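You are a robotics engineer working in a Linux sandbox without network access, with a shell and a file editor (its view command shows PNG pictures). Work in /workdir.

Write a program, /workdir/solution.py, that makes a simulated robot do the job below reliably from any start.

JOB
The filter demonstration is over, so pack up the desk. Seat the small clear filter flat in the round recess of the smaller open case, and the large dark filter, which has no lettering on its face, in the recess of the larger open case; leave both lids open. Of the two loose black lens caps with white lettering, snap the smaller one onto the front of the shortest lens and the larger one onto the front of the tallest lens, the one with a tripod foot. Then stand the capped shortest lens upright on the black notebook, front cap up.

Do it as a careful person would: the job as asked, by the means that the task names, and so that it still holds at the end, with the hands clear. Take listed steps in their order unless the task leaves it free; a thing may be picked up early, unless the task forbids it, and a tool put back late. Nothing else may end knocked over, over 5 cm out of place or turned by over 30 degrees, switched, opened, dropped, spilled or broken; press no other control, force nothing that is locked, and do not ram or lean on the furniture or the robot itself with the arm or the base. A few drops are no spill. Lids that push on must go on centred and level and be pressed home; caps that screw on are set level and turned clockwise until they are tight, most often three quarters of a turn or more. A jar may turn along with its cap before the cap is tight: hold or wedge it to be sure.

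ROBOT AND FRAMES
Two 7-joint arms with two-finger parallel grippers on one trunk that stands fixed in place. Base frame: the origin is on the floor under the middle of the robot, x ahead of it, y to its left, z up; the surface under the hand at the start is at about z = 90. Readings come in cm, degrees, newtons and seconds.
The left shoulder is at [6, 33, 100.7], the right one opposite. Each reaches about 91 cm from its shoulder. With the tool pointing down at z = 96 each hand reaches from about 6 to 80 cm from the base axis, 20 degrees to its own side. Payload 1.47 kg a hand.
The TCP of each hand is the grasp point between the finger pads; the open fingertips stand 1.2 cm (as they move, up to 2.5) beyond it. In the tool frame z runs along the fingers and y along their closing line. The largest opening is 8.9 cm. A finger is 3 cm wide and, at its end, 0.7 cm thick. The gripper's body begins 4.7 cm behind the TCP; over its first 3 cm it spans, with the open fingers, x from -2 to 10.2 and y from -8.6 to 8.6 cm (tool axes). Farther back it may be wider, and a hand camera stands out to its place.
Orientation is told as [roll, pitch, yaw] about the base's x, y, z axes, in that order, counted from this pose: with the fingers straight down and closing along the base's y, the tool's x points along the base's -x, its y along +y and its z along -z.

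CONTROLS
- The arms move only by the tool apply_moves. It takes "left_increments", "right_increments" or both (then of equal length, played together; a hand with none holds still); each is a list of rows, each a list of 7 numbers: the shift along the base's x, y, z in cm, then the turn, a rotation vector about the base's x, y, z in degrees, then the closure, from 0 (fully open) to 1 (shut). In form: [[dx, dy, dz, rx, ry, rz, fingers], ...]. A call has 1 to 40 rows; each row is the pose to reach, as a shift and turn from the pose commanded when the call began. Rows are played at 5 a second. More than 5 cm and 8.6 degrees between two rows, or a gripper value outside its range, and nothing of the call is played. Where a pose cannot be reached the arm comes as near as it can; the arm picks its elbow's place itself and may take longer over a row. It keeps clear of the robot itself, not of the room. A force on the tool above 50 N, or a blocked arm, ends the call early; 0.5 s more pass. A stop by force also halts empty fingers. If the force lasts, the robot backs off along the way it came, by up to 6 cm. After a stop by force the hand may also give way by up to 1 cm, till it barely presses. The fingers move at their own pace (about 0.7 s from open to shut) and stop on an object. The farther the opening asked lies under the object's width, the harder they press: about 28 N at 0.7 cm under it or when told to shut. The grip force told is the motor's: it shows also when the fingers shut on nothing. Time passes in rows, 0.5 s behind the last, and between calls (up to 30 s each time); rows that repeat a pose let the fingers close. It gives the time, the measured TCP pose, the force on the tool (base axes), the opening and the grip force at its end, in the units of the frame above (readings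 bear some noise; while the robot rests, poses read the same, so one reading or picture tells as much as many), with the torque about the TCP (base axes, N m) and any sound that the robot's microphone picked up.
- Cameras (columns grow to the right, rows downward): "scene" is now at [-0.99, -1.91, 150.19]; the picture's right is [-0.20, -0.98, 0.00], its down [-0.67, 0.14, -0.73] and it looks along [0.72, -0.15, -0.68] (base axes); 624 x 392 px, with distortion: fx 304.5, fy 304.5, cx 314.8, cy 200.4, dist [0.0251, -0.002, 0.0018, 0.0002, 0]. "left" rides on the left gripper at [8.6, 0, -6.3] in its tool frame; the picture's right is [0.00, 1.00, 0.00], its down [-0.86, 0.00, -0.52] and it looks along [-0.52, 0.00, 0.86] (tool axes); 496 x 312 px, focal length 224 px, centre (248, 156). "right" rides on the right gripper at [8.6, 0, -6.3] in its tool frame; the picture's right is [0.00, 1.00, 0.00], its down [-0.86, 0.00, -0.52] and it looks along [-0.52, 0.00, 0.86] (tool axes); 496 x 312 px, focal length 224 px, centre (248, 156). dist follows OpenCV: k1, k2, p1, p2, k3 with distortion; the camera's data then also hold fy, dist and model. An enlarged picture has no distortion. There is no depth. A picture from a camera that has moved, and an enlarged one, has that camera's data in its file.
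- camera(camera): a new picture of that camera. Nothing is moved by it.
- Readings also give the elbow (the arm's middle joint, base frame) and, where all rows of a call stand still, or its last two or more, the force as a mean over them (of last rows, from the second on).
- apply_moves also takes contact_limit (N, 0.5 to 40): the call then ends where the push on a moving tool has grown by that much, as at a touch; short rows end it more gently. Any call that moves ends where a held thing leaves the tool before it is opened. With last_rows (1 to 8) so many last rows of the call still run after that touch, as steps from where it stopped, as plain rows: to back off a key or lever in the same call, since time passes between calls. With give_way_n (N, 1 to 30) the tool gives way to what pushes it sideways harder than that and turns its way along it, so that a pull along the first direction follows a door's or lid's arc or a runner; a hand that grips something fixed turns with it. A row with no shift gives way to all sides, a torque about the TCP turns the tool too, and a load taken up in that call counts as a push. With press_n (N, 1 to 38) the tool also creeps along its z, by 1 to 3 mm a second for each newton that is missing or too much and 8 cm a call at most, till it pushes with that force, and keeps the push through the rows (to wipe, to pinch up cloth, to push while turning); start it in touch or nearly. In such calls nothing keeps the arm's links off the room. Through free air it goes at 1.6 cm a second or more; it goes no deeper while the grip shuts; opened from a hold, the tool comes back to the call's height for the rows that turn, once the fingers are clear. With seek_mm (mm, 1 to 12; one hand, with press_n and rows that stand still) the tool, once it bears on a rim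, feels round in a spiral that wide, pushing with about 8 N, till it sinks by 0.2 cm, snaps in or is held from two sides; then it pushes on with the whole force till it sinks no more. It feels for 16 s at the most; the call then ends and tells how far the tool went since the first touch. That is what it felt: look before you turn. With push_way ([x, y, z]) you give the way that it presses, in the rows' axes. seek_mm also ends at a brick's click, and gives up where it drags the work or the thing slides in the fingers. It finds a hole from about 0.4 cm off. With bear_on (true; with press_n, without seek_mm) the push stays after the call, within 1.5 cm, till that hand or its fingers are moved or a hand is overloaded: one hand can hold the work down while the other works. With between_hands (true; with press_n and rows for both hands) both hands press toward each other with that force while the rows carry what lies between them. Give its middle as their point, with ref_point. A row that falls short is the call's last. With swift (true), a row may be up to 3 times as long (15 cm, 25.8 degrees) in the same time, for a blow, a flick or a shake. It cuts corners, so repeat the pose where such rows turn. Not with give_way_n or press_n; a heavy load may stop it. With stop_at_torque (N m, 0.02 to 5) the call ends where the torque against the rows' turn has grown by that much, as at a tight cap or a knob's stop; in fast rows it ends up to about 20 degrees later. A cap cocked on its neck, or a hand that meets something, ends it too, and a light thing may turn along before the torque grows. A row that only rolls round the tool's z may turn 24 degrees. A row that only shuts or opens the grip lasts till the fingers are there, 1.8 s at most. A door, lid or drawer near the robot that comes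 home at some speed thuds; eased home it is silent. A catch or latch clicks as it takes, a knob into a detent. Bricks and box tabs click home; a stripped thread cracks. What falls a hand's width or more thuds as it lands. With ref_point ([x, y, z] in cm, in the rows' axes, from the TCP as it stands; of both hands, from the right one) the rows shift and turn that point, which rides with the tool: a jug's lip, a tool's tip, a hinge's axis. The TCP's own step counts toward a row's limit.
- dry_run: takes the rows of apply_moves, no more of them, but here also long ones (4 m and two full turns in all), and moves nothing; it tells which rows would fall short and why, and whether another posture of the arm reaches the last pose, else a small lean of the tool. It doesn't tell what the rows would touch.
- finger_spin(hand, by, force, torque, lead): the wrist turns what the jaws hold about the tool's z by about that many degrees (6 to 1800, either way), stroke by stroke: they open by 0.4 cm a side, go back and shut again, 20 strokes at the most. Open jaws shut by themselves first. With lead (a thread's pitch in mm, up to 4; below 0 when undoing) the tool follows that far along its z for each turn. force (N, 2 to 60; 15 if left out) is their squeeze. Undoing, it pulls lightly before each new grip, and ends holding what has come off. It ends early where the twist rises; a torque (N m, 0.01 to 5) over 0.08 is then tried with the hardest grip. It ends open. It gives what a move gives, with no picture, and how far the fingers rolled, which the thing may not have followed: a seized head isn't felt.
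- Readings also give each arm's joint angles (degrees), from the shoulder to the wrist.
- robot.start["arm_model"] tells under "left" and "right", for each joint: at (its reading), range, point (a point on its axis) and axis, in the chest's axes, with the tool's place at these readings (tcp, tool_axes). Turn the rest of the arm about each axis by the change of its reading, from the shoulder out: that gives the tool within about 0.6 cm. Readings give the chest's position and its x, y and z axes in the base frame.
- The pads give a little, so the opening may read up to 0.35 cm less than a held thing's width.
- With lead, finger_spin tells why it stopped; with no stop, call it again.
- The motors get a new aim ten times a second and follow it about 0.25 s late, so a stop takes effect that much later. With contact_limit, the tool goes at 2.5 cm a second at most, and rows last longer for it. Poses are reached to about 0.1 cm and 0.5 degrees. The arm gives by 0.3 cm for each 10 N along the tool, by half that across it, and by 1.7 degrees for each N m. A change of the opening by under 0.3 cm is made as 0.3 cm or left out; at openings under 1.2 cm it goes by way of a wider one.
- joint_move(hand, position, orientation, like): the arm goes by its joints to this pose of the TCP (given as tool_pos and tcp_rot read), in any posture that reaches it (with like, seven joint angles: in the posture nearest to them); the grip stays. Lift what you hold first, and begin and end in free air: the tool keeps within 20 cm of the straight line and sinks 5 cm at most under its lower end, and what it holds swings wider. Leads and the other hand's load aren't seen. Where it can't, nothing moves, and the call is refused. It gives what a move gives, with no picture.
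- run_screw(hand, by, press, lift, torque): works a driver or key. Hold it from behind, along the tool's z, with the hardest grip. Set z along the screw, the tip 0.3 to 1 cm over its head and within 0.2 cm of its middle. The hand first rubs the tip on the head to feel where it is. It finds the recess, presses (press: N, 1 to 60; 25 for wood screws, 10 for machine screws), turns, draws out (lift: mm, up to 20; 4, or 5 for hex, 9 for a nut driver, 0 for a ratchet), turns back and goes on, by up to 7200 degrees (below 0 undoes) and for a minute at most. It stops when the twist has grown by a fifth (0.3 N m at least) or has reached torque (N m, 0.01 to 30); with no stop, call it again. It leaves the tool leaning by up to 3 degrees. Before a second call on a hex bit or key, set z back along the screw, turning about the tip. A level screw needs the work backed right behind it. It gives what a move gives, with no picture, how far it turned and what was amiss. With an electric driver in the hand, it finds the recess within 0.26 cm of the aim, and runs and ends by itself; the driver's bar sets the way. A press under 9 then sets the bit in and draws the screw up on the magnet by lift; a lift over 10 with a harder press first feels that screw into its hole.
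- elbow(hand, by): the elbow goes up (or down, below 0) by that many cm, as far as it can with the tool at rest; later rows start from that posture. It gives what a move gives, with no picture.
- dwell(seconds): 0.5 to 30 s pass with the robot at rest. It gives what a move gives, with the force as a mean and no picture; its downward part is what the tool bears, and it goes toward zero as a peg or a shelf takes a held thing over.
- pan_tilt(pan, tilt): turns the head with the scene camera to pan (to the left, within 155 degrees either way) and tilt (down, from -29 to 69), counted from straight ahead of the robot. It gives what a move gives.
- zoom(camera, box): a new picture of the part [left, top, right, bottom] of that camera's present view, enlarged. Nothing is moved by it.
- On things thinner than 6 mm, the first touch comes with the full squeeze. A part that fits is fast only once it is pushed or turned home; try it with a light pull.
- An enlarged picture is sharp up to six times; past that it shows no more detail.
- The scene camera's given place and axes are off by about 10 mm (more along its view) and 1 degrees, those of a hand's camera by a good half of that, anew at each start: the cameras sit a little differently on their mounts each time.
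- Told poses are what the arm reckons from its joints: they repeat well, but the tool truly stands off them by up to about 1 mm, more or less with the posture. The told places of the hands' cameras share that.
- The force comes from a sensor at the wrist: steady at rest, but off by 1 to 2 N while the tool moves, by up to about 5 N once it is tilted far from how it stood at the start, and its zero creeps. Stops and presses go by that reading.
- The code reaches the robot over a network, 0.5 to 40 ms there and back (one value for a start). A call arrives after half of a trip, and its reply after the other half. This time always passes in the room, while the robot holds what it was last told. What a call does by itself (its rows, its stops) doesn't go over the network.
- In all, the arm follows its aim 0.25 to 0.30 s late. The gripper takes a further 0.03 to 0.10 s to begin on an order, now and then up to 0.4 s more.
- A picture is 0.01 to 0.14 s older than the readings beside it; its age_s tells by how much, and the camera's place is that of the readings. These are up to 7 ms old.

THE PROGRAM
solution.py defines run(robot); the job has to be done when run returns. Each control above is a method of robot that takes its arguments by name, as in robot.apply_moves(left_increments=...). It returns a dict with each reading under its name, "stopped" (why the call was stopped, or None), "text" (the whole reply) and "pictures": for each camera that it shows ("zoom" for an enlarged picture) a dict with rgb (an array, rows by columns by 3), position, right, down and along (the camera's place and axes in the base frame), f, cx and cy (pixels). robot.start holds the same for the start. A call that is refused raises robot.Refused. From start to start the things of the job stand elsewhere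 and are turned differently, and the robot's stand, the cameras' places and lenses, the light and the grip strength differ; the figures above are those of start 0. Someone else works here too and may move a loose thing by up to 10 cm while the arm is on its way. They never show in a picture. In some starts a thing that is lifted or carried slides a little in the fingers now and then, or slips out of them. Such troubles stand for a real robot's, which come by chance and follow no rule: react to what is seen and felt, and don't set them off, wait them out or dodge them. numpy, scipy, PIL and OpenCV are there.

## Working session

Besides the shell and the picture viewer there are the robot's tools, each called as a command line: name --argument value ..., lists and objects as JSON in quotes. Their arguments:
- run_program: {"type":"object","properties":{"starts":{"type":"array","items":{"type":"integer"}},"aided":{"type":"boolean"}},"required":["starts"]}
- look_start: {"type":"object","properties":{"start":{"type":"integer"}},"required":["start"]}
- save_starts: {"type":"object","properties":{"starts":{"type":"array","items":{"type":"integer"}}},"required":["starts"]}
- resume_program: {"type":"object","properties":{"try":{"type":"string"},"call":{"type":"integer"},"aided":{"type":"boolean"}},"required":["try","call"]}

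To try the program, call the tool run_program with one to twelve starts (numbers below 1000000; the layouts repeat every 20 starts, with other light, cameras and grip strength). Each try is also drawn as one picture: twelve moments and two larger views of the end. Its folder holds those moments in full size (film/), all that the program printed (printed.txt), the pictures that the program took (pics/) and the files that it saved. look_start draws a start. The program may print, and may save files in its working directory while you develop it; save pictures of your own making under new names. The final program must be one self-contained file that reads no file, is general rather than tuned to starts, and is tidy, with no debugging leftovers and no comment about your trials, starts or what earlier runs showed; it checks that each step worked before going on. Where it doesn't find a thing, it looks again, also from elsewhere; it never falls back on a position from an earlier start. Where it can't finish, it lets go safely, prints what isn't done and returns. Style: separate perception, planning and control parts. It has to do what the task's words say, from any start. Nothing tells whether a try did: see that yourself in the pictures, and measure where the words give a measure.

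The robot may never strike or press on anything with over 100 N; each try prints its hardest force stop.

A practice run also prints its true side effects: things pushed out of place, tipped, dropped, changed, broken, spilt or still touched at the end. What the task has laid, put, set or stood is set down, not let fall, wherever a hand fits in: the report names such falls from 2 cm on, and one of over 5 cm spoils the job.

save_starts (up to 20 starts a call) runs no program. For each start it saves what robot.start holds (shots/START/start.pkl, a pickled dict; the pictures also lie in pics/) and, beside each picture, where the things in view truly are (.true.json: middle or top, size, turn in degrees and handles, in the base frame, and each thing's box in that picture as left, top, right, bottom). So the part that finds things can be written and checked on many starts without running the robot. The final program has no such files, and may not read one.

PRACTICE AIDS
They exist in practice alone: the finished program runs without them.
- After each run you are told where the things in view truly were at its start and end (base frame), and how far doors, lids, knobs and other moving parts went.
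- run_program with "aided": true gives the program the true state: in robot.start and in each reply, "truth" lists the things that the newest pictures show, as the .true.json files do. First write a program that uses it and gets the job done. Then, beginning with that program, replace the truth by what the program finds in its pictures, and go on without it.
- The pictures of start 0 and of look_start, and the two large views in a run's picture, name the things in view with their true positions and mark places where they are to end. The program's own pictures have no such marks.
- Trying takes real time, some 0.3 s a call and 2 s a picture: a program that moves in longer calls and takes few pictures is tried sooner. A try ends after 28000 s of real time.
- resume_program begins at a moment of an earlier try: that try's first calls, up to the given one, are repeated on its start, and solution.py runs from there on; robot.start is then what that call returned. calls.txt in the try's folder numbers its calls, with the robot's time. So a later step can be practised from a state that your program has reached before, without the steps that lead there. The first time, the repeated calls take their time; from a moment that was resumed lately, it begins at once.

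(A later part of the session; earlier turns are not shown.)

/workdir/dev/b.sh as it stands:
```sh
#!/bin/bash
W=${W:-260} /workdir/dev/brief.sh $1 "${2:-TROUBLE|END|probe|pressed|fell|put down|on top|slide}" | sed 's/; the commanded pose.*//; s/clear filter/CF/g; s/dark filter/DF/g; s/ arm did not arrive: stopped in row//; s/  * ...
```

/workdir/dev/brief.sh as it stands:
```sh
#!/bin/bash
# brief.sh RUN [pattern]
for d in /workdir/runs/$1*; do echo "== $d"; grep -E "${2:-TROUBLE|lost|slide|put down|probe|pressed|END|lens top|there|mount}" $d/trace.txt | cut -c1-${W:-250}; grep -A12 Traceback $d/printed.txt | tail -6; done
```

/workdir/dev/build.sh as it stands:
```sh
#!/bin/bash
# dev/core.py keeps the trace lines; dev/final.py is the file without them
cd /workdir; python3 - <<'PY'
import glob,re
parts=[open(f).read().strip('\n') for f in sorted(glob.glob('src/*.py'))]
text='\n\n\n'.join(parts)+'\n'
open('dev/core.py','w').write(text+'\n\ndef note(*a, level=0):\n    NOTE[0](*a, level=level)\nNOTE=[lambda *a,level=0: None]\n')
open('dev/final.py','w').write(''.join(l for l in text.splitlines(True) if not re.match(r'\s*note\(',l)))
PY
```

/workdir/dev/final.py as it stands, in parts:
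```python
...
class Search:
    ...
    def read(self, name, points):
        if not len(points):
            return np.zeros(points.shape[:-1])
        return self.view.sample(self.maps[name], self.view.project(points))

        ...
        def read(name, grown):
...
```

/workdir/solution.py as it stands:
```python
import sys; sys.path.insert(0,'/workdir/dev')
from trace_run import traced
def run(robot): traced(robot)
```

```bash
cd /workdir; dev/b.sh 047 'probe|lens top'; grep -n "probe" -B12 -A3 runs/047_start1001/trace.txt | head -60 | cut -c1-330; cat dev/trace_run.py
```

```text
== 047_start1001
408s #50 probe CF 0.31 0.68 0.07
509s #58 probe DF 0.33 0.78 0.11
650s #69 probe DF 0.33 0.70 0.04
1011s #97 lens top 0.08
== 047_start1005
533s #69 probe CF 0.38 0.67 0.01
634s #77 probe DF 0.38 0.75 0.04
930s #99 lens top 0.09
== 047_start1006
436s #51 probe CF 0.34 0.68 0.04
547s #59 probe DF 0.30 0.69 0.05
834s #81 lens top 0.09
== 047_start1009
489s #66 probe CF 0.34 0.64 0.01
675s #88 probe DF 0.40 0.76 0.02
970s #110 lens top 0.05
== 047_start1010
430s #48 probe CF 0.32 0.65 0.04
535s #56 probe DF 0.31 0.72 0.07
833s #78 lens top 0.08
== 047_start1013
448s #52 probe CF 0.32 0.65 0.04
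550s #60 probe DF 0.40 0.78 0.04
841s #82 lens top 0.05
249-368s #50 settled 0 [0.06 0.02 0.02]
250-372s #50 settled 0 [0.02 0.02 0.06]
251-376s #50 settled 0 [ 0.02  0.01 -0.01]
252-382s #50 settled 3 [0.06 0.04 0.02]
253-386s #50 settled 0 [-0.01 -0.06  0.04]
254-389s #50 touches clear filter [[-0.03, -0.04, 0.07], [-0.07, 0.11, -0.08], [-0.05, -0.12, 0.06], [0.0, -0.09, 0.02], [0.15, 0.08, 0.06]] -> [-0.07  0.11 -0.08]
255-391s #50 settled 2 [-0.01  0.01 -0.03]
256-394s #50 settled 3 [ 0.02  0.01 -0.  ]
257-398s #50 settled 0 [ 0.03 -0.01  0.02]
258-400s #50 touch down 0.33 0.31 -0.03
259-404s #50 settled 0 [ 0.06 -0.05  0.04]
260-407s #50 touch down 0.69 0.68 -0.03
261:408s #50 probe clear filter 0.31 0.68 0.07
262-410s #50 go left [((54.0), (14.9), (123.0), 139), ((48.1), (17.1), (123.0), 139), ((48.1), (17.1), (123.0), 139)]
263-416s #51 foot 273.00 4.54 276.00 0.52
264-416s #51 seen tall lens 0.68 [57.74 30.33 89.97] 273 
--
301-468s #58 settled 0 [-0.02  0.   -0.07]
302-471s #58 settled 0 [ 0.01 -0.03  0.  ]
303-476s #58 settled 0 [0.04 0.04 0.02]
304-480s #58 settled 1 [0.03 0.03 0.01]
305-484s #58 settled 0 [0.05 0.02 0.02]
306-487s #58 touches dark filter [[0.02, -0.0, 0.04], [-0.04, 0.08, -0.07], [-0.08, -0.12, 0.07], [0.04, -0.07, 0.06], [0.15, 0.1, 0.02]] -> [-0.04  0.08 -0.07]
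307-488s #58 settled 2 [ 0.02 -0.05  0.08]
308-495s #58 settled 7 [ 0.   -0.03 -0.04]
309-498s #58 settled 0 [ 0.06 -0.07  0.03]
310-502s #58 touch down 0.34 0.33 -0.00
311-506s #58 settled 0 [0.06 0.01 0.03]
312-508s #58 touch down 0.78 0.78 0.00
313:509s #58 probe dark filter 0.33 0.78 0.11
314-512s #58 settled 0 [ 0.01  0.01 -0.04]
315-515s #58 settled 0 [0.01 0.03 0.01]
316-517s #58 gripped dark filter left 7.72 20.6
--
375-609s #69 settled 0 [ 0.03  0.04 -0.03]
376-614s #69 settled 2 [0.01 0.03 0.05]
377-619s #69 settled 1 [0.04 0.02 0.04]
378-626s #69 settled 4 [-0.03 -0.02  0.09]
379-630s #69 settled 0 [-0.02 -0.01 -0.  ]
380-633s #69 touches dark filter [[-0.02, 0.01, -0.03], [-0.13, -0.05, 0.01], [0.05, -0.11, 0.06], [0.07, 0.02, 0.06], [-0.01, 0.1, -0.03]] -> [-0.02  0.05 -0.03]
381-633s #69 settled 0 [-0.02 -0.04  0.03]
382-636s #69 settled 2 [ 0.   -0.02 -0.04]
383-639s #69 settled 0 [ 0.03 -0.05  0.04]
384-643s #69 touch down 0.33 0.33 -0.00
385-646s #69 settled 0 [ 0.05 -0.03  0.02]
386-649s #69 touch down 0.71 0.70 0.00
387:650s #69 probe dark filter 0.33 0.70 0.04
388-652s #69 go left [((48.7), (8.0), (123.0), 190), ((44.8), (10.3), (123.0), 190), ((44.8), (10.3), (123.0), 190)]
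389-664s #70 seen notebook 0.80 [ 57.1  -27.99  89.97] -1 
390-664s #70 seen short lens 1.00 [ 53.13 -10.89  89.97] 0 
"""development runner: the program itself does not see the truth; the trace compares with it"""
import sys,time,pickle,traceback; sys.path.insert(0,'/workdir/dev')
import core
from core import *
from aid import Rec
TN={'notebook':'notebook','tall lens':'telephoto zoom lens','large case':'77mm polarizing filter case','small case':'58mm UV filter case','short lens':'standard prime lens','large cap':'telephoto zoom front cap','dark filter':'77mm polarizing filter','small cap':'standard prime front cap','clear filter':'58mm UV filter'}
MID={'clear filter':.335,'dark filter':.22,'small cap':.39,'large cap':.39,'short lens':3.55}
def traced(robot,main=None,LEVEL=-1):
    rec=Rec(robot); full=open('trace.txt','w')
    def tr(n):
        t=rec.T.get(TN.get(n)); return None if t is None else (np.array(t.get('top',t.get('centre')),float),t)
    def hook(*a,level=0):
        out=[]; thing=None
        if a[0]=='true in hand':
            _,th,pose,g=a; t=tr(th.name); c=t[0].copy(); c[2]=(t[1]['foot_top_z'][0]+t[1]['foot_top_z'][1])/2 if 0 else c[2]
            a=('   true-grip',((c-(MID[th.name])*pose.axes@g.up-pose.at)@pose.axes-g.at).round(2),'tilt',t[1]['tilt'])
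        for x in a:
            if isinstance(x,Thing):
                thing=x; out.append(x.name); rec.log[-1].setdefault('thing',x.name); t=tr(x.name)
                if t: out.append(f"[{t[0][0]} {t[0][1]} t{t[1].get('tilt')} z{t[1].get('foot_top_z',[0])[0]} y{t[1].get('yaw')}]")
            elif isinstance(x,Fit):
                t=tr(thing.name) if thing else None; e=x.at-(flat(t[0]) if t else 0)
                out.append(f'({e[0]:.2f},{e[1]:.2f},{e[2]:.2f} t{tilt_of(x.up):.1f} s{x.support:.2f} v{x.seen:.2f})')
            elif isinstance(x,Station): out.append(f'(merit {x.merit:.2f} yaw {x.pose.yaw:.0f} lean {tilt_of(x.pose.up):.0f})')
            elif isinstance(x,Hand): pass
            elif isinstance(x,(float,np.floating)): out.append(f'{x:.2f}')
            else: out.append(str(x).replace('np.float64',''))
        line=f"{rec.last.get('time_s',0):.0f}s #{len(rec.log)} "+' '.join(out); print(line,file=full,flush=True)
        if level<=LEVEL: print(line[:150])
    ofit=core.fit; calls=[]
    def fit_(shape,views,at,up=UP,*a,**k):
        r=ofit(shape,views,at,up,*a,**k); return r
    oz=core.Camera.zoom
    def z(self,points=None):
        v=oz(self,points); rec.log[-1]['view']=v; rec.log[-1]['by']=[f.name for f in traceback.extract_stack()[-6:-1]]; return v
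    core.Camera.zoom=z
    core.NOTE[0]=hook; t0=time.process_time()
    def full_run(r):
        J=core.Job(r); J.do(); J.head.zoom()
    try: (main or full_run)(rec)
    except Exception: print(traceback.format_exc()[-1500:])
    finally:
        print('cpu',round(time.process_time()-t0),'pics',len(rec.log))
        for l in rec.log:
            if 'view' in l: v=l.pop('view'); l['err']=v.mount.error; l['gains']=v.mount.gains; l['covered']=np.packbits(v.covered>0)
        rec.save()
        T=rec.T; o=[]
        for a,b in(('clear filter','small case'),('dark filter','large case'),('small cap','short lens'),('large cap','tall lens'),('short lens','notebook')):
            try: f,k=T[TN[a]],T[TN[b]]; o.append(f"{a}: {(np.array(f['centre'])-k['centre']).round(1)} t{f['tilt']}/{k['tilt']} z{f['foot_top_z']}")
            except Exception: o.append(a+' ?')
        print('END',' | '.join(o),file=full,flush=True)
```

```bash
cd /workdir; sed -n 1,470p dev/final.py
```

```text
"""Pack up the desk after a filter demonstration.

Seats both filters in their open cases, snaps both front caps on and stands the capped short
lens on the notebook.  Lengths are in cm, angles in degrees, forces in N, all in the base frame.

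Parts: geometry, perception (pictures -> poses), planning (poses -> clear paths),
control (paths -> robot calls) and the job, which checks each step before it takes the next.
"""
from dataclasses import dataclass, field, replace
from itertools import islice, product

import cv2
import numpy as np
from scipy.ndimage import gaussian_filter1d, maximum_filter
from scipy.spatial.transform import Rotation

# ======================================================================================
# Geometry
# ======================================================================================

UP = np.array([0.0, 0.0, 1.0])
TOOL_DOWN = np.diag([-1.0, 1.0, -1.0])
FULL_GAP = 8.9


def norm(v):
    return float(np.linalg.norm(v))


def unit(v):
    return np.asarray(v, float) / norm(v)


def heading(degrees):
    return np.array([np.cos(np.radians(degrees)), np.sin(np.radians(degrees)), 0.0])


def bearing(v):
    return float(np.degrees(np.arctan2(v[1], v[0])))


def wrapped(degrees, period=360.0):
    return (degrees + period / 2) % period - period / 2


def flat(v):
    return np.array([v[0], v[1], 0.0])


def skew(v):
    return np.array([[0, -v[2], v[1]], [v[2], 0, -v[0]], [-v[1], v[0], 0]])


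def about(axis, degrees):
    k, a = skew(axis), np.radians(degrees)
    return np.eye(3) + np.sin(a) * k + (1 - np.cos(a)) * k @ k


def leaning(up):
    """The shortest turn that takes the vertical to the direction up."""
    k = skew([-up[1], up[0], 0.0])
    return np.eye(3) + k + k @ k / (1 + up[2])


def tilt_of(up):
    return float(np.degrees(np.arccos(np.clip(up[2], -1, 1))))


def tip_reach(gap):
    """How far the fingertips stand beyond the TCP; their linkage swings on 5.5 cm arms."""
    return float(np.sqrt(5.5 ** 2 - (gap / 2 - 0.9) ** 2) - 2.97)


@dataclass(frozen=True)
class Pose:
    """A tool pose.  The yaw is not wrapped, so it also tells the way round; up is minus the tool's z."""
    at: np.ndarray
    yaw: float
    up: np.ndarray = field(default_factory=UP.copy)

    @property
    def axes(self):
        return leaning(self.up) @ about(UP, self.yaw) @ TOOL_DOWN

    def raised(self, height):
        return replace(self, at=self.at + height * self.up)

    def shifted(self, by):
        return replace(self, at=self.at + by)

    def at_height(self, z):
        return replace(self, at=np.array([self.at[0], self.at[1], z]))

    def towards(self, other, share):
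        return Pose(self.at + share * (other.at - self.at), self.yaw + share * (other.yaw - self.yaw),
                    unit(self.up + share * (other.up - self.up)))


def between(start, waypoints, step=4.0, turn=7.5):
    """Evenly spaced poses from start (left out) through the waypoints."""
    poses = []
    for goal in waypoints:
        swing = abs(goal.yaw - start.yaw) + np.degrees(norm(goal.up - start.up))
        count = int(np.ceil(max(norm(goal.at - start.at) / step, swing / turn, 1e-6)))
        poses += [start.towards(goal, k / count) for k in range(1, count + 1)]
        start = goal
    return poses


# ======================================================================================
# Perception: pictures
# ======================================================================================

class Mount:
    """How a camera truly sits against its told place: a shift (cm) and a turn (rad) in its own axes.

    The gains undo its colour cast; they bring the desk in a first picture to the colour of wood."""
    WOOD = np.array([1.0, 0.86, 0.53])

    def __init__(self, picture):
        colours = cv2.GaussianBlur(np.asarray(picture["rgb"], np.float32), (0, 0), 1.5).reshape(-1, 3)
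        warmth = colours[:, 0] - colours[:, 2]
        desk = np.median(colours[warmth >= np.percentile(warmth, 95)], axis=0) + 1
        self.error, self.gains = np.zeros(6), np.float32(self.WOOD * desk[0] / desk)


class View:
    """A picture without distortion, and its camera."""

    def __init__(self, picture, mount):
        self.rgb = np.asarray(picture["rgb"], np.float32) * mount.gains
        self.size = self.rgb.shape[1::-1]
        self.f, self.centre = float(picture["f"]), np.array([picture["cx"], picture["cy"]], float) - 0.5
        self.told_at = np.array(picture["position"], float)
        u, _, v = np.linalg.svd(np.array([picture["right"], picture["down"], picture["along"]], float).T)
        self.told_axes, self.mount = u @ v, mount
        self.covered = np.zeros(self.rgb.shape[:2], np.uint8)

    def frame(self, error=None):
        error = self.mount.error if error is None else error
        return self.told_at + self.told_axes @ error[:3], self.told_axes @ Rotation.from_rotvec(error[3:]).as_matrix()

    @property
    def at(self):
        return self.frame()[0]

    def depth(self, points):
        at, axes = self.frame()
        return (points - at) @ axes[:, 2]

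    def project(self, points):
        at, axes = self.frame()
        local = (points - at) @ axes
        return self.centre + self.f * local[..., :2] / np.maximum(local[..., 2:], 0.5)

    def shows(self, points):
        return bool((np.abs(self.project(points) - self.centre) < self.centre).all())

    def rays(self, pixels, error=None):
        at, axes = self.frame(error)
        return at, np.concatenate([(pixels - self.centre) / self.f, np.ones_like(pixels[..., :1])], -1) @ axes.T

    def on_plane(self, pixels, z):
        at, rays = self.rays(np.asarray(pixels, float))
        return at + rays * ((z - at[2]) / rays[..., 2:])

    def sample(self, image, pixels, outside=np.nan):
        """Values of an image (of this picture's size) at pixels given as an array [..., n, 2]."""
        grid = np.clip(pixels, -9, 9999).reshape(-1, pixels.shape[-2], 2).astype(np.float32)
        values = [cv2.remap(image, part, None, cv2.INTER_LINEAR, borderMode=cv2.BORDER_CONSTANT,
                            borderValue=(outside,) * 4) for part in np.array_split(grid, len(grid) // 30000 + 1)]
        return np.concatenate(values).reshape(pixels.shape[:-1] + image.shape[2:])

    def hull_mask(self, point_sets):
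        """The pixels that the convex hulls of some sets of points take up."""
        mask = np.zeros(self.rgb.shape[:2], np.uint8)
        for points in point_sets:
            points = points[self.depth(points) > 0.5]
            if len(points) > 2:
                pixels = np.clip(self.project(points) * 8, -1e5, 1e5).astype(np.int32)
                cv2.fillConvexPoly(mask, cv2.convexHull(pixels), 1, shift=3)
        return mask

    def cover(self, point_sets):
        """Marks what is hidden behind the robot or another body."""
        self.covered |= self.hull_mask(point_sets)


def ball_hulls(balls):
    ring = heading_ring(8)
    sphere = np.vstack([ring, ring[:, ::-1], ring[:, [0, 2, 1]]])
    return [ball[:3] + 1.1 * ball[3] * sphere for ball in balls]


def finger_hulls(pose, gap):
    """What the fingers hide, as sets of points."""
    tip = tip_reach(gap)
    return [pose.at + np.array([(x, side * y, z) for x in (-1.75, 1.75) for y in (gap / 2 - 0.2, gap / 2 + thick)
                                for z in (tip - back, tip - 5)]) @ pose.axes.T
            for side in (-1, 1) for thick, back in ((0.95, -0.2), (1.7, 0.8))]


# ======================================================================================
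# Perception: fitting round bodies to their outlines
# ======================================================================================

class Shape:
    """A body of revolution, from (height, radius) pairs.  A hollow one is a light patch seen through a dark wall.

    A low one is hugged by its shadow, from which only the wood's colour tells it."""

    def __init__(self, profile, hollow=False):
        self.corners, self.hollow = np.array(profile, float), hollow
        self.profile = np.vstack([np.linspace(a, b, int(abs(b[0] - a[0]) / 0.3) + 2)
                                  for a, b in zip(self.corners, self.corners[1:])])
        self.height, self.radius = self.corners[:, 0].max(), self.corners[:, 1].max()
        self.low = self.height < 1 and not hollow

    def circles(self, at, up=UP, grown=0.0):
        around = heading_ring(72) @ leaning(up).T
        return [at + z * up + (r + grown) * around for z, r in self.corners]

    def hulls(self, at, up=UP, grown=0.0):
        circles = self.circles(at, up, grown)
        return [np.vstack(pair) for pair in zip(circles, circles[1:])]

    def mask(self, view, at, up=UP):
        if self.hollow:
            return np.minimum.reduce([view.hull_mask([circle]) for circle in self.circles(at, up)])
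        return view.hull_mask(self.hulls(at, up))

    def miss(self, origin, rays, at, up):
        """How far each ray passes outside the outline."""
        axes = leaning(up)
        origin, rays = (origin - at) @ axes, rays @ axes
        along = (self.profile[:, 0] - origin[2]) / rays[:, 2:]
        beyond = np.hypot(origin[0] + along * rays[:, :1], origin[1] + along * rays[:, 1:2]) - self.profile[:, 1]
        return beyond.max(1) if self.hollow else beyond.min(1)


def heading_ring(count):
    angles = np.linspace(0, 2 * np.pi, count, endpoint=False)
    return np.column_stack([np.cos(angles), np.sin(angles), np.zeros(count)])


EDGE_POINTS, EDGE_FLOOR, EDGE_STEP = 160, 70.0, 0.15
WARMTH, WARMTH_FLOOR = 3.0, 15.0


def trace(view, shape, at, up, reach):
    """Edge pixels within reach (cm) of a body's expected outline, and the number of places that were in view."""
    contours, _ = cv2.findContours(shape.mask(view, at, up), cv2.RETR_EXTERNAL, cv2.CHAIN_APPROX_NONE)
    line = max(contours, key=len)[:, 0].astype(float) if contours else np.empty((0, 2))
    if len(line) < 30:
        return np.empty((0, 2)), 0
    line = gaussian_filter1d(line, max(1.5, len(line) / 200), axis=0, mode="wrap")
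    along = np.roll(line, -1, 0) - np.roll(line, 1, 0)
    picked = np.linspace(0, len(line), EDGE_POINTS, endpoint=False).astype(int)
    line, along = line[picked], along[picked] / np.linalg.norm(along[picked], axis=1, keepdims=True)
    lighter = along[:, ::-1] * ([1, -1] if shape.hollow else [-1, 1])

    span = max(1.5, reach * view.f / view.depth(at + shape.height * up))
    offsets = np.arange(-np.ceil(span) - 3, np.ceil(span) + 3.1, 0.5)
    pixels = line[:, None] + offsets[:, None] * lighter[:, None]
    colours = np.where(view.covered[..., None] > 0, np.nan, view.rgb).astype(np.float32)
    strips = np.mean([view.sample(colours, pixels + side * along[:, None]) for side in (-1, 0, 1)], 0)
    seen = ~np.isnan(strips).any((1, 2))
    if not seen.any():
        return np.empty((0, 2)), 0
    line, lighter = line[seen], lighter[seen]
    red, green, blue = np.moveaxis(gaussian_filter1d(strips[seen], 1.0, axis=1), -1, 0)
    light, warmth = (red + green) / 2, np.maximum(red - blue, 0) * shape.low
    level = np.log(light + EDGE_FLOOR) + WARMTH * warmth / (red + blue + WARMTH_FLOOR)

    rows = np.arange(len(line))[:, None]
    rise = (level[:, 6:] - level[:, :-6])[:, 3:-3]
    best = (rise * (1 - 0.3 * (offsets[6:-6] / offsets[-7]) ** 2)).argmax(1)
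    near = best[:, None] + 6 + np.arange(-4, 5)
    slope = np.maximum(np.gradient(light + 2 * warmth, axis=1)[rows, near], 0) ** 2
    found = (slope * offsets[near]).sum(1) / (slope.sum(1) + 1e-9)
    sharp = rise[rows[:, 0], best] > EDGE_STEP
    return (line + found[:, None] * lighter)[sharp], int(seen.sum())


@dataclass(frozen=True)
class Fit:
    """A round body's pose, the share of its outline in view, and the least share of that in any view that fits."""
    at: np.ndarray
    up: np.ndarray
    seen: float = 0.0
    support: float = 0.0


def fit(shape, views, at, up=UP, height=0.02, tilt=0.05, reaches=(0.6, 0.3, 0.12, 0.08), mount=None):
    """Fits a body to its outlines.  Its height and tilt may be off by about so much; a given mount is fitted too."""
    prior = np.r_[at, up[:2], np.zeros(6 if mount else 0)]
    spread = np.r_[9, 9, height, [np.radians(tilt)] * 2, [0.6] * 3, [0.012] * 3][:len(prior)]
    state = np.r_[at, up[:2], mount.error if mount else []]

    def pose(x):
        return x[:3], np.r_[x[3:5], np.sqrt(max(0.1, 1 - x[3:5] @ x[3:5]))]

    def misses(x):
        return np.concatenate([shape.miss(*view.rays(edge, x[5:] if mount else None), *pose(x))
                               for view, (edge, _) in zip(views, traces)])

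    for reach in reaches:
        traces = [trace(view, shape, *pose(state), reach) for view in views]
        if sum(len(edge) for edge, _ in traces) < 20:
            return Fit(at, up)
        for scale in (reach / 2, reach / 4, reach / 6, reach / 6):
            miss = misses(state)
            slopes = np.column_stack([(misses(state + 1e-4 * step) - miss) / 1e-4 for step in np.eye(len(state))])
            weighted = slopes.T / (1 + (miss / scale) ** 2) / max(0.07, reach / 2) ** 2
            state = state - np.linalg.solve(weighted @ slopes + np.diag(spread ** -2),
                                            weighted @ miss + (state - prior) / spread ** 2)
        if mount:
            mount.error = state[5:]
    seen = np.array([count for _, count in traces])
    close = np.split(np.abs(misses(state)) < max(0.1, reaches[-1] / 2), np.cumsum([len(e) for e, _ in traces])[:-1])
    support = min((part.sum() / count for part, count in zip(close, seen) if count > 20), default=0.0)
    return Fit(*pose(state), seen.mean() / EDGE_POINTS, support)


# ======================================================================================
# Perception: the things of the job, and finding them in a picture
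# ======================================================================================

@dataclass(eq=False)
class Thing:
    """A thing and its place: the middle of its underside (of a case: of the recess's floor).

    The yaw points to a case's lid, along the notebook or to a lens's tripod foot, for which all pictures vote.
    The doubt is how far the place may be off, slid how far the robot has pushed the thing, and the host what
    it has been put on.  A thing that fell from the fingers may lie on anything, till it is seen to lie flat
    on the desk again.
    """
    name: str
    kind: str
    shape: Shape
    half: tuple = (0.0, 0.0)
    at: np.ndarray = None
    up: np.ndarray = field(default_factory=UP.copy)
    yaw: float = 0.0
    foot_votes: np.ndarray = field(default_factory=lambda: np.zeros(len(FOOT_YAWS)))
    doubt: float = np.inf
    slid: np.ndarray = field(default_factory=lambda: np.zeros(3))
    held: bool = False
    lost: bool = False
    fell_from: np.ndarray = None
    face_down: bool = False
    host: "Thing" = None

    @property
    def found(self):
        return self.at is not None and not self.lost

    @property
    def fallen(self):
        return self.fell_from is not None

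    @property
    def rest_height(self):
        return RECESS_FLOOR if self.kind == "case" else 0.0

    @property
    def width(self):
        return 2 * self.shape.radius

    @property
    def top(self):
        return self.at + self.shape.height * self.up

    def turn_over(self):
        self.face_down = not self.face_down
        self.shape = Shape([(self.shape.height - z, radius) for z, radius in self.shape.corners[::-1]])

    def offset(self, x, y, z=0.0):
        return self.at + about(UP, self.yaw) @ [x, y, z]

    def box(self, x, y, z):
        return np.array([self.offset(*corner) for corner in product(x, y, z)])

    def hulls(self, grown=0.0):
        """What it hides in a picture, as sets of points."""
        a, b = np.add(self.half, grown)
        if self.kind in ("case", "book"):
            return [self.box((-a, a), (-b, b), (0, self.shape.height))]
        hulls = self.shape.hulls(self.at, self.up, grown)
        if self.shape is TALL_LENS:
            hulls += [self.box((0, 7.8), (-1.1, 1.1), (6.2, 7.9)), self.box((7.1, 7.9), (-1.7, 1.7), (6.2, 14.1))]
        return hulls


RECESS_FLOOR, CASE_WALL = 0.32, 0.38
CAP_SKIRT, CAP_HEIGHT = 0.28, 0.45
RIM, LETTERING = 0.4, 0.06
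FOOT_YAWS, FOOT_KNOWN = np.arange(0, 360, 3.0), 0.6
SHORT_LENS = Shape([(0, 3.17), (1.4, 3.2), (2.7, 3.5), (4.3, 3.62), (4.3, 3.68), (5.5, 3.67), (5.5, 3.48), (6.0, 3.48),
                    (6.0, 3.2), (6.3, 3.2)])
MIDDLE_LENS = Shape([(0, 3.2), (1.4, 3.3), (4, 4.1), (12.5, 4.2)])
TALL_LENS = Shape([(0, 3.12), (1.4, 3.3), (3.5, 3.5), (4, 3.78), (6, 3.8), (6.5, 4.16), (15, 4.22), (18, 4.3),
                   (21, 4.33), (21, 4.21), (22.2, 4.21)])


def filter_shape(radius, height):
    return Shape([(0, radius - 0.09), (0.2, radius - 0.09), (0.2, radius), (height, radius)])


def cap_shape(radius):
    return Shape([(0, radius - 0.21), (CAP_SKIRT, radius - 0.21), (CAP_SKIRT, radius), (0.63, radius),
                  (0.73, radius - 0.08)])


def recess_shape(radius):
    return Shape([(0, radius), (0.25, radius)], hollow=True)


def desk_things():
    """The things, in the order in which they are best told from one another."""
    return [Thing("notebook", "book", Shape([(0, 13), (1.3, 13)]), half=(10.5, 7.75)),
            Thing("tall lens", "lens", TALL_LENS),
            Thing("spare lens", "lens", MIDDLE_LENS),
            Thing("large case", "case", recess_shape(4.04), half=(4.85, 4.5)),
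            Thing("small case", "case", recess_shape(3.09), half=(3.9, 3.55)),
            Thing("short lens", "lens", SHORT_LENS),
            Thing("large cap", "cap", cap_shape(3.96)),
            Thing("dark filter", "dark filter", filter_shape(3.935, 0.72)),
            Thing("small cap", "cap", cap_shape(3.01)),
            Thing("clear filter", "clear filter", filter_shape(2.99, 0.67))]


def ramp(values, zero, one):
    return np.clip((values - zero) / (one - zero), 0, 1)


def mean_seen(values, least=0.5):
    """The mean over the last axis of what is not NaN; NaN where too little is left."""
    seen = np.isfinite(values).sum(-1)
    return np.where(seen >= max(1, least * values.shape[-1]), np.nansum(values, -1) / np.maximum(seen, 1), np.nan)


@dataclass(frozen=True)
class Match:
    """A thing as a picture seems to show it, and whether all of it is in the picture."""
    quality: float
    guess: Thing
    whole: bool


class Search:
    """Scores places on the desk for each kind of thing, by how dark, white or wooden a picture is around them."""

    def __init__(self, view, desk_height):
        self.view, self.desk_height = view, desk_height
        red, green, blue = np.moveaxis(cv2.GaussianBlur(view.rgb, (0, 0), 0.6), -1, 0)
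        wood = (red - blue > 0.17 * (red + blue)) & (green > 0.7 * red) & (red > 50) & (view.covered == 0)
        self.desk = np.zeros(red.shape, np.uint8)
        self.maps = {name: np.full(red.shape, np.nan, np.float32) for name in ("light", "dark", "white", "wood")}
        if wood.mean() < 0.03:
            return
        wood &= red > 0.5 * np.median(red[wood])
        _, patches, sizes, _ = cv2.connectedComponentsWithStats(cv2.erode(np.uint8(wood), np.ones((3, 3))))
        large = np.flatnonzero(sizes[1:, -1] > 0.1 * sizes[1:, -1].max(initial=0)) + 1
        if len(large):
            cv2.fillConvexPoly(self.desk, cv2.convexHull(cv2.findNonZero(np.uint8(np.isin(patches, large)))), 1)
        nearby = [cv2.resize(cv2.GaussianBlur(cv2.resize(np.float32(part), (62, 39), interpolation=cv2.INTER_AREA),
                                              (0, 0), 3), view.size) for part in (red * wood, wood)]
        level = red * (nearby[1] + 0.01) / (nearby[0] + 0.01 * np.median(red[wood]))
        bluish = (blue + 4) / (red + 8) / np.median(blue[wood] / red[wood])
```

```bash
cd /workdir; sed -n 470,865p dev/final.py
```

```text
        bluish = (blue + 4) / (red + 8) / np.median(blue[wood] / red[wood])
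        grey = ramp(bluish, 1.3, 1.65)
        dark = np.maximum(ramp(level, 0.45, 0.3), grey * ramp(level, 0.65, 0.5))
        white = grey * ramp(level, 0.5, 0.65)
        wall = ramp(bluish, 2.8, 3.4) * (self.desk == 0)
        hidden = np.where(view.covered > 0, np.nan, 0)
        maps = dict(light=np.log(red + green + 20), dark=dark * (1 - wall), white=white, wood=1 - dark - white)
        self.maps = {name: np.float32(values + hidden) for name, values in maps.items()}
        self.maps["light"][self.desk == 0] = self.maps["wood"][self.desk == 0] = np.nan

    def leave_out(self, thing, grown=0.2):
        """What a known thing takes up in the picture no longer counts for or against any other."""
        taken = self.view.hull_mask(thing.hulls(grown)) > 0
        for values in self.maps.values():
            values[taken] = np.nan

    def read(self, name, points):
        if not len(points):
            return np.zeros(points.shape[:-1])
        return self.view.sample(self.maps[name], self.view.project(points))

    def places(self, step, near=None, within=None):
        """A grid of the places on the desk that are in the picture."""
        middle, within = (np.array([45.0, 0.0]), 90.0) if within is None else (near, within)
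        ticks = np.arange(-within, within + step / 2, step)
        x, y = np.meshgrid(middle[0] + ticks, middle[1] + ticks)
        grid = np.stack([x, y, np.full_like(x, self.desk_height)], -1)
        inside = (self.view.sample(self.desk, self.view.project(grid), 0) > 0) & (self.view.depth(grid) > 3)
        return grid[inside & (np.hypot(x - middle[0], y - middle[1]) <= within)]

    def ring(self, name, places, radius, z, count=24):
        return self.read(name, places[:, None] + radius * heading_ring(count) + z * UP)

    def step_across(self, lighter, darker):
        return mean_seen(np.clip((np.minimum.reduce(lighter) - np.minimum.reduce(darker)) / 0.6, -0.5, 1), 0.45)

    def score_disc(self, thing, places):
        r = thing.shape.radius
        outside = np.maximum(*(self.ring("light", places, r + 0.55, z) for z in (0.0, 0.8)))
        edge = self.step_across([outside], [self.ring("light", places, r - 0.45, 0.4)])
        face = np.hstack([self.ring("wood", places, share * r, 0.4, 12) for share in (0.45, 0.75)])
        return edge * (1 - mean_seen(face))

    def score_hoop(self, thing, places):
        r = thing.shape.radius
        edge = self.step_across([self.ring("light", places, r + gap, 0.35) for gap in (-1.2, 0.8)],
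                                [self.ring("light", places, r + gap, 0.35) for gap in (-0.35, -0.1, 0.1)])
        return edge if thing.fallen else edge * np.sqrt(mean_seen(self.ring("wood", places, r + 1.0, 0.2), 0.3))

    def score_case(self, thing, places):
        r = thing.shape.radius
        edge = self.step_across([self.ring("light", places, r - 0.55, 0.4)],
                                [self.ring("light", places, r + gap, 0.5) for gap in (0.05, 0.3)])
        corners = np.sort(np.nan_to_num(self.ring("dark", places, 1.25 * r, 0.4), nan=0.5))[:, -6:].mean(1)
        return edge * (1 - mean_seen(self.ring("wood", places, 0.6 * r, 0.4))) * corners

    def score_lens(self, thing, places):
        """The inside of the expected silhouette should be dark, and wood should lie all round it."""
        view, shape = self.view, thing.shape
        away = places - view.at
        away[:, 2] = 0
        away /= np.linalg.norm(away, axis=1, keepdims=True) + 1e-9
        sideways = np.cross(UP, away)

        def read(name, grown):
            heights = np.linspace(0.12, 0.88, 6) * shape.height
            spots = [(side, z) for z in heights for side in (-90, 90)]
            spots += [(a, shape.height - 0.5) for a in range(-75, 76, 25)] + [(a, 0.5) for a in range(120, 241, 30)]
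            angle, z = np.radians([a for a, _ in spots])[:, None], np.array([z for _, z in spots])
            points = places[:, None] + z[:, None] * UP + (np.interp(z, *shape.corners.T)[:, None] + grown) * (
                np.cos(angle) * away[:, None] + np.sin(angle) * sideways[:, None])
            values = self.read(name, points)
            if grown > 0:
                for height, radius in shape.corners[[len(shape.corners) // 2, -1]]:
                    level = view.at + (points - view.at) * ((self.desk_height + height - view.at[2])
                                                            / (points[..., 2:] - view.at[2]))
                    values[np.linalg.norm((level - places[:, None])[..., :2], axis=-1) < radius + 0.3] = np.nan
            return values

        inside = mean_seen(np.hstack([read("dark", -0.8), read("dark", -2.2)]), 0.7)
        return ramp(inside, 0.4, 1) * ramp(mean_seen(read("wood", 0.9), 0.3), 0.3, 1)

    def score_book(self, thing, places, yaw, shown=0.6):
        def read(name, grown, z):
            (a, b), ticks = np.add(thing.half, grown), np.linspace(-0.85, 0.85, 6)
            spots = [spot for t in ticks for side in (-1, 1) for spot in ((a * t, b * side, z), (a * side, b * t, z))]
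            return mean_seen(self.read(name, places[:, None] + np.array(spots) @ about(UP, yaw).T), shown)

        return (1 - read("wood", -0.7, 0.7)) * (1 - read("wood", -4.0, 1.3)) * read("wood", 1.2, 0.7)

    def candidates(self, thing, near=None, within=None):
        """The best few places for a thing, as (score, place, yaw), best first."""
        places = self.places(dict(book=1.5, lens=0.8).get(thing.kind, 0.4), near, within)
        if thing.kind == "clear filter":
            rings = [self.ring("light", places, radius, 0.35, 12) for radius in (1.7, 2.85, 4.0)]
            places = places[self.step_across(rings[::2], rings[1:2]) > 0.1]
        else:
            places = places[mean_seen(self.ring("wood", places, 1.8, 0.4, 6), 0.3) < 0.45]
        yaws = np.arange(0, 180, 7.5) if thing.kind == "book" else [0.0]
        scores = np.array([self.score(thing, places, yaw) for yaw in yaws]).reshape(len(yaws), -1)
        found = []
        while len(found) < 4 and scores.max(initial=0) > 0.2:
            turn, place = np.unravel_index(scores.argmax(), scores.shape)
            found.append(self.sharpen(thing, places[place], yaws[turn]))
            scores[:, np.linalg.norm(places - places[place], axis=1) < thing.shape.radius] = 0
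        return sorted(found, key=lambda candidate: -candidate[0])

    def score(self, thing, places, yaw):
        if thing.kind == "book":
            return np.nan_to_num(self.score_book(thing, places, yaw))
        method = {"lens": self.score_lens, "case": self.score_case, "clear filter": self.score_hoop}
        return np.nan_to_num(method.get(thing.kind, self.score_disc)(thing, places))

    def sharpen(self, thing, place, yaw):
        """The middle of the plateau of scores around a candidate."""
        ticks = np.linspace(-1, 1, 9) * dict(book=1.6, lens=1.0).get(thing.kind, 0.5)
        places = place + np.array([(x, y, 0) for x in ticks for y in ticks])
        yaws = yaw + (np.linspace(-6, 6, 7) if thing.kind == "book" else np.zeros(1))
        scores = np.array([self.score(thing, places, turn) for turn in yaws])
        weights = np.maximum(scores - 0.95 * scores.max(), 0) + 1e-12
        weights /= weights.sum()
        return float(scores.max()), weights.sum(0) @ places + thing.rest_height * UP, float(weights.sum(1) @ yaws)

    def match(self, thing, within, least=None):
        """The best match for a thing near its place or, wholly in the picture, anywhere; or None."""
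        least = least or (0.6 if thing.shape is TALL_LENS else 0.7)
        for score, at, yaw in self.candidates(thing, thing.at, within):
            guess = replace(thing, at=at, up=UP, yaw=yaw if thing.kind == "book" else thing.yaw)
            whole = self.view.shows(np.vstack(guess.hulls()))
            if score >= least and (whole or within) and (support := self.outline_support(guess, least)):
                return Match(score * support, guess, whole)
        return None

    def outline_support(self, guess, least):
        """How well a round thing's outline fits, or 0 if that or its lettering is wrong; moves the guess onto it."""
        view = self.view
        if guess.kind == "book":
            return 0.8
        found = fit(guess.shape, [view], guess.at, height=0.5, reaches=(0.9, 0.5, 0.3))
        if guess.shape is TALL_LENS and found.support < 0.6:
            wider = fit(guess.shape, [view], guess.at, height=0.5, reaches=(2.0, 0.9, 0.5, 0.3))
            found = wider if wider.support > 0.6 else found
        if found.seen < 0.45 or found.support < least - (0.25 if guess.kind == "lens" else 0.1):
            return 0.0
        if guess.kind == "dark filter" or guess.kind == "cap" and not (guess.fallen or guess.face_down):
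            if (lettering(view, replace(guess, at=found.at)) > LETTERING) != (guess.kind == "cap"):
                return 0.0
        lift = guess.shape.height * UP
        guess.at = view.on_plane(view.project(found.at + lift), guess.top[2]) - lift
        return found.support

    def lid_direction(self, case):
        """The dark tray has four corners, and the lid beside it bears a white label."""
        (a, b), yaws = case.half, np.arange(0, 360, 2.0)
        turns = np.array([about(UP, yaw) for yaw in yaws])

        def read(name, spots):
            points = case.at + np.einsum("tij,pj->tpi", turns, spots)
            return np.nan_to_num(self.read(name, points), nan=0.4).mean(1)

        corners = [(x * (a - back), y * (b - side), 0.1) for x in (-1, 1) for y in (-1, 1)
                   for back, side in ((0.7, 0.7), (0.7, 1.3), (1.3, 0.7))]
        label = [(x * a, y * b, 0.3) for x in (1.3, 1.8, 2.3, 2.8) for y in (-0.7, -0.3, 0.1)]
        clear = [(x * a, y * b, 0.3) for x in (1.3, 2.0, 2.8) for y in (-1.15, 0.55)]
        scores = read("dark", corners) + read("white", label) - 0.5 * read("white", clear)
        return float(yaws[gaussian_filter1d(scores, 1.5, mode="wrap").argmax()])

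    def foot_votes(self, lens):
        """For each direction, whether a lens's tripod foot shows there (1), is hidden (0) or is not there (-1)."""
        barrel = self.view.hull_mask(lens.shape.hulls(lens.at, UP, 0.4)) > 0
        dark = np.where(barrel, np.nan, self.maps["dark"]).astype(np.float32)
        foot = [(7.5, y, z) for y in (-1.1, 0, 1.1) for z in (7, 9, 11, 13)]
        foot += [(x, y, 7.1) for x in (5, 5.8, 6.6) for y in (-0.5, 0.5)]
        points = lens.at + np.einsum("tij,pj->tpi", np.array([about(UP, yaw) for yaw in FOOT_YAWS]), foot)
        values = self.view.sample(dark, self.view.project(points))
        return gaussian_filter1d(np.nan_to_num(2 * values - 1).mean(1), 1.0, mode="wrap")


def light_strokes(view, disc, extent=0.75):
    """A grid in the plane of a disc's face, in radii, and what stands out as thin and light at its points."""
    x, y = np.meshgrid(*[np.arange(-extent, extent + 0.01, 0.01875)] * 2)
    grid = np.dstack([x, y, 0 * x])
    pixels = view.project(disc.top + disc.shape.radius * grid @ leaning(disc.up).T)
    light = cv2.GaussianBlur(np.log(view.sample(view.rgb, pixels, 999.0).sum(-1) + 30), (0, 0), 1.0)
    return grid, cv2.morphologyEx(light, cv2.MORPH_TOPHAT, cv2.getStructuringElement(cv2.MORPH_ELLIPSE, (17, 17)))


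def lettering(view, disc):
    """How much a light line of text stands out across the middle of a dark disc."""
    (grid, strokes), best = light_strokes(view, disc), 0.0
    for angle in range(0, 180, 10):
        along, across = grid @ heading(angle), np.abs(grid @ heading(angle + 90))
        band = [strokes[(across < 0.15) & (abs(along - part) < 0.09)].mean() for part in (-0.3, -0.15, 0.15, 0.3)]
        beside = strokes[(abs(across - 0.45) < 0.075) & (abs(along) < 0.45)].mean()
        best = max(best, float(min(band) - beside))
    return best


def centred_on_text(view, cap):
    """How much a cap's face shows text and nothing around it, and its place with the text in the middle."""
    for _ in range(4):
        grid, strokes = light_strokes(view, cap)
        spread = np.linalg.norm(grid, axis=-1)
        text = np.maximum(strokes[spread < 0.6] - strokes[spread < 0.6].max() / 3, 0) + 1e-9
        cap = replace(cap, at=cap.at + cap.shape.radius * text @ grid[spread < 0.6] / text.sum())
    return lettering(view, cap) - 2 * strokes[(spread > 0.6) & (spread < 0.75)].mean(), cap.at


def lettered_place(views, cap, within):
    """Where all pictures show a cap's lettering, near a guess and as high as that; or None."""
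    reach = within / cap.shape.radius
    grids, maps = zip(*(light_strokes(view, cap, reach + 0.75) for view in views))
    strokes = np.min([cv2.GaussianBlur(values, (0, 0), 13) for values in maps], axis=0)
    peaks = (strokes == maximum_filter(strokes, 21)) & (np.linalg.norm(grids[0], axis=-1) < reach)
    best, place = 0.0, None
    for peak in grids[0][peaks][np.argsort(-strokes[peaks])[:12]]:
        guess = replace(cap, at=cap.at + cap.shape.radius * peak)
        merits, places = zip(*(centred_on_text(view, guess) for view in views))
        if min(merits) > best and norm(np.ptp(places, axis=0)) < 1.0:
            best, place = min(merits), np.mean(places, axis=0)
    return place


def darkened_place(views, disc, within, others):
    """Where a disc near a guess is dark all over and accounts for most darkness that no other thing does; or None."""
    radius = disc.shape.radius
    x, y = np.meshgrid(*[np.arange(-within - radius, within + radius, 0.06)] * 2)
    grid, spread, evidence = (disc.at + disc.top) / 2 + np.dstack([x, y, 0 * x]), np.hypot(x, y), []
    for view in views:
        explained = np.zeros_like(view.covered)
        for other in others:
            if other.kind != "clear filter":
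                hole = other.shape.mask(view, other.at) if other.kind == "case" else 0
                explained |= view.hull_mask(other.hulls()) > hole
        red = cv2.GaussianBlur(view.rgb[..., 0], (0, 0), 0.6)
        dark = (2 * ramp(red / np.percentile(red, 80), 0.38, 0.24) - 1) * (view.covered == 0)
        evidence.append(view.sample(np.float32(np.where(explained, np.minimum(dark, 0), dark)), view.project(grid), 0))
    opaque = np.float32((spread < radius) & (spread > (radius - RIM) * (disc.kind == "clear filter")))
    scores = cv2.filter2D(np.mean(evidence, axis=0), -1, opaque / opaque.sum()) * (spread < within)
    if scores.max() < 0.12:
        return None
    return flat(grid[scores > scores.max() - 0.02].mean(0)) + disc.at[2] * UP


class Desk:
    """What is known of the things on the desk."""
    FARTHEST_MOVE = 15.0
    PARTLY_SEEN = 3.5

    def __init__(self):
        self.height, self.felt, self.things, self.search, self.seen = 90.0, False, desk_things(), None, []

    def __getitem__(self, name):
        return next(thing for thing in self.things if thing.name == name)

    def present(self, *without):
        return [t for t in self.things if t.at is not None and not t.held and all(t.name != o.name for o in without)]

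    def standing(self, *without):
        return [t for t in self.present(*without) if not t.host]

    def set_height(self, height):
        for thing in self.present():
            thing.at = thing.at + (height - self.height) * UP
        self.height, self.felt = height, True

    def lose(self, thing, place):
        """Notes that a thing has fallen from a place, or may have."""
        thing.fell_from, thing.at, thing.up = place, flat(place) + self.height * UP, UP
        thing.held, thing.host, thing.lost, thing.doubt = False, None, True, 2.0

    def filled(self, thing):
        return any(other.host is thing for other in self.things)

    def take_in(self, view, doubt):
        """Confirms known things in a wide picture, then looks in what is left for the unknown and the moved."""
        search, open_questions, self.seen = Search(view, self.height), [], []
        for thing in self.things:
            if thing.fallen and thing.shape.low and (match := self.match_fallen(thing, view)):
                self.adopt(search, thing, match, doubt)
        for thing in self.things:
            if thing.held or thing in self.seen or (thing.host and thing.kind != "lens"):
                continue
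            if thing.host or (thing.kind == "case" and self.filled(thing)):
                search.leave_out(thing)
            elif thing.at is not None and (match := search.match(thing, min(thing.doubt + doubt + 0.8, 5.0), 0.45)):
                self.adopt(search, thing, match, doubt)
            else:
                open_questions.append(thing)
        while matches := [(match, thing) for thing in open_questions if thing not in self.seen
                          if (match := search.match(thing, self.FARTHEST_MOVE if thing.found else None))]:
            match, thing = max(matches, key=lambda pair: pair[0].quality)
            self.adopt(search, thing, match, doubt)
        for thing in open_questions:
            if thing.found and thing not in self.seen:
                search.leave_out(thing, min(thing.doubt + doubt, 1.0))
        self.search = search

    def match_fallen(self, thing, view):
        """Looks for a cap or filter near where it fell, also on the cases and the notebook."""
        search = Search(view, self.height)
        for other in self.present(thing):
            if other.kind not in ("case", "book"):
                search.leave_out(other)
        match = search.match(thing, self.FARTHEST_MOVE if thing.lost else thing.doubt + 2.0, 0.5)
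        lenses = [other for other in self.present() if other.kind == "lens" and other.found]
        return match if match and all(norm(flat(match.guess.at - lens.at)) > 5 for lens in lenses) else None

    def adopt(self, search, thing, match, doubt):
        """Takes over where a picture shows a thing, unless its place is known better."""
        guess, calibrated = match.guess, doubt < 1
        doubt = doubt if match.whole else max(doubt, self.PARTLY_SEEN)
        moved = not thing.found or norm(flat(guess.at - thing.at)) > thing.doubt + doubt + 0.8
        if moved or doubt <= thing.doubt:
            thing.at, thing.up, thing.yaw, thing.doubt = guess.at, UP, guess.yaw, doubt
            if thing.kind == "case":
                thing.yaw = search.lid_direction(thing)
        if thing.shape is TALL_LENS:
            votes = search.foot_votes(thing) if calibrated else 0.5 * search.foot_votes(guess)
            thing.foot_votes = votes if moved else thing.foot_votes + votes
            thing.yaw = float(FOOT_YAWS[thing.foot_votes.argmax()])
        search.leave_out(replace(guess, yaw=thing.yaw))
        self.seen.append(thing)
        thing.lost = False

    def lies_flat(self, thing):
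        return thing.at[2] - self.height - thing.rest_height < 0.17

    def recognise(self, thing, view, settle=True):
        """Whether a close picture shows a thing about where it should be; if so, it is put where it shows."""
        freedom = (0.1, 0.05) if thing.kind == "lens" and settle and not thing.fallen else (0.5, 4.0)
        found = fit(thing.shape, [view], thing.at, thing.up, *freedom, (min(thing.doubt, 1.5) + 0.6, 0.6, 0.3, 0.15))
        if found.support < 0.5 or found.seen < 0.4:
            return False
        if settle:
            thing.at, thing.up, thing.doubt = found.at, found.up, min(thing.doubt, 0.5)
        return True

    def fix_mount(self, thing, views, mount):
        """Fits a camera's mount to its pictures of one thing, but for its place along the tool."""
        found = fit(thing.shape, views, thing.at, UP, 0.02, 5.0 if thing.kind == "case" else 0.05,
                    (1.4, 0.9, 0.5, 0.3, 0.12, 0.08), mount)
        if found.support < 0.6:
            mount.error = np.zeros(6)
            return False
        thing.at, thing.up, thing.doubt = found.at, found.up, 0.4
        return True

    def fix_mount_height(self, thing, views, mount):
        """Fits a camera's place along the tool to its pictures of a thing that lies flat."""
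        found = fit(thing.shape, views, thing.at, UP, 1.0, reaches=(0.9, 0.5, 0.3, 0.12, 0.08))
        if found.support > 0.5:
            mount.error[:3] += (self.height + thing.rest_height - found.at[2]) * UP @ views[0].told_axes
        return found.support > 0.5

    def fix_pose(self, thing, views):
        """Fits place, height and tilt to close pictures from several sides, which also show a fallen cap's side."""
        if thing.kind == "cap" and thing.fallen:
            if (max(lettering(view, thing) for view in views) < LETTERING) != thing.face_down:
                thing.turn_over()
        found = max((fit(thing.shape, views, thing.at, thing.up, 0.5, 5.0, (first, first / 2, 0.12, 0.08))
                     for first in (0.6, 0.3)), key=lambda result: result.support)
        level = fit(thing.shape, views, flat(found.at) + (self.height + thing.rest_height) * UP)
        if tilt_of(found.up) < 7 if thing.kind == "lens" else self.lies_flat(replace(thing, at=found.at)):
            found = level
        if found.support < (0.4 if thing.fallen else 0.5):
            return False
        thing.at, thing.up, thing.doubt, thing.lost = found.at, found.up, 0.1, False
        return True

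    def fix_place(self, thing, view):
        """Sharpens a measured thing's place by one more picture, unless it is no longer there."""
        found = fit(thing.shape, [view], thing.at, thing.up, reaches=(0.4, 0.15, 0.08))
        if found.support < 0.5 or found.support * found.seen < 0.2 or norm(found.at - thing.at) > 0.4:
            return False
        thing.at = found.at
        return True

    def still_there(self, book, view):
        """Whether the part of the notebook that a picture shows is where it was."""
        score = Search(view, self.height).score_book(book, book.at[None], book.yaw, 0.2)[0]
        return not score < 0.6

    def cluttered(self, points):
        """For each point, how far the last wide picture shows something unknown there, or no desk (0 to 1)."""
        pixels = self.search.view.project(points[None])
        dark = np.nan_to_num(self.search.view.sample(self.search.maps["dark"], pixels))
        return np.maximum(dark, self.search.view.sample(self.search.desk, pixels, 1) == 0)[0]


# ======================================================================================
# Planning
# ======================================================================================

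@dataclass(frozen=True)
class Obstacle:
```

```bash
cd /workdir; bash dev/build.sh; cp dev/final.py solution.py; grep -n "note(\|NOTE\|open(\|pickle\|print(" solution.py; python3 -c "import ast;ast.parse(open('/workdir/solution.py').read())"; md5sum solution.py
```

```text
907:def footprint(thing):
1302:    extent = (footprint(thing) @ ways).max(0)
1303:    return np.array([((footprint(other) @ ways).min(0) - extent).max() for other in others])
1327:                and desk.cluttered(footprint(path[-1])).mean() < 0.1:
2249:                print(f"Not done: putting the {thing.name} on the {host.name}; {self.reasons.get(thing, 'not begun')}.")
0f51ffd622aef4177acba3fa4cbbc0aa  solution.py
```

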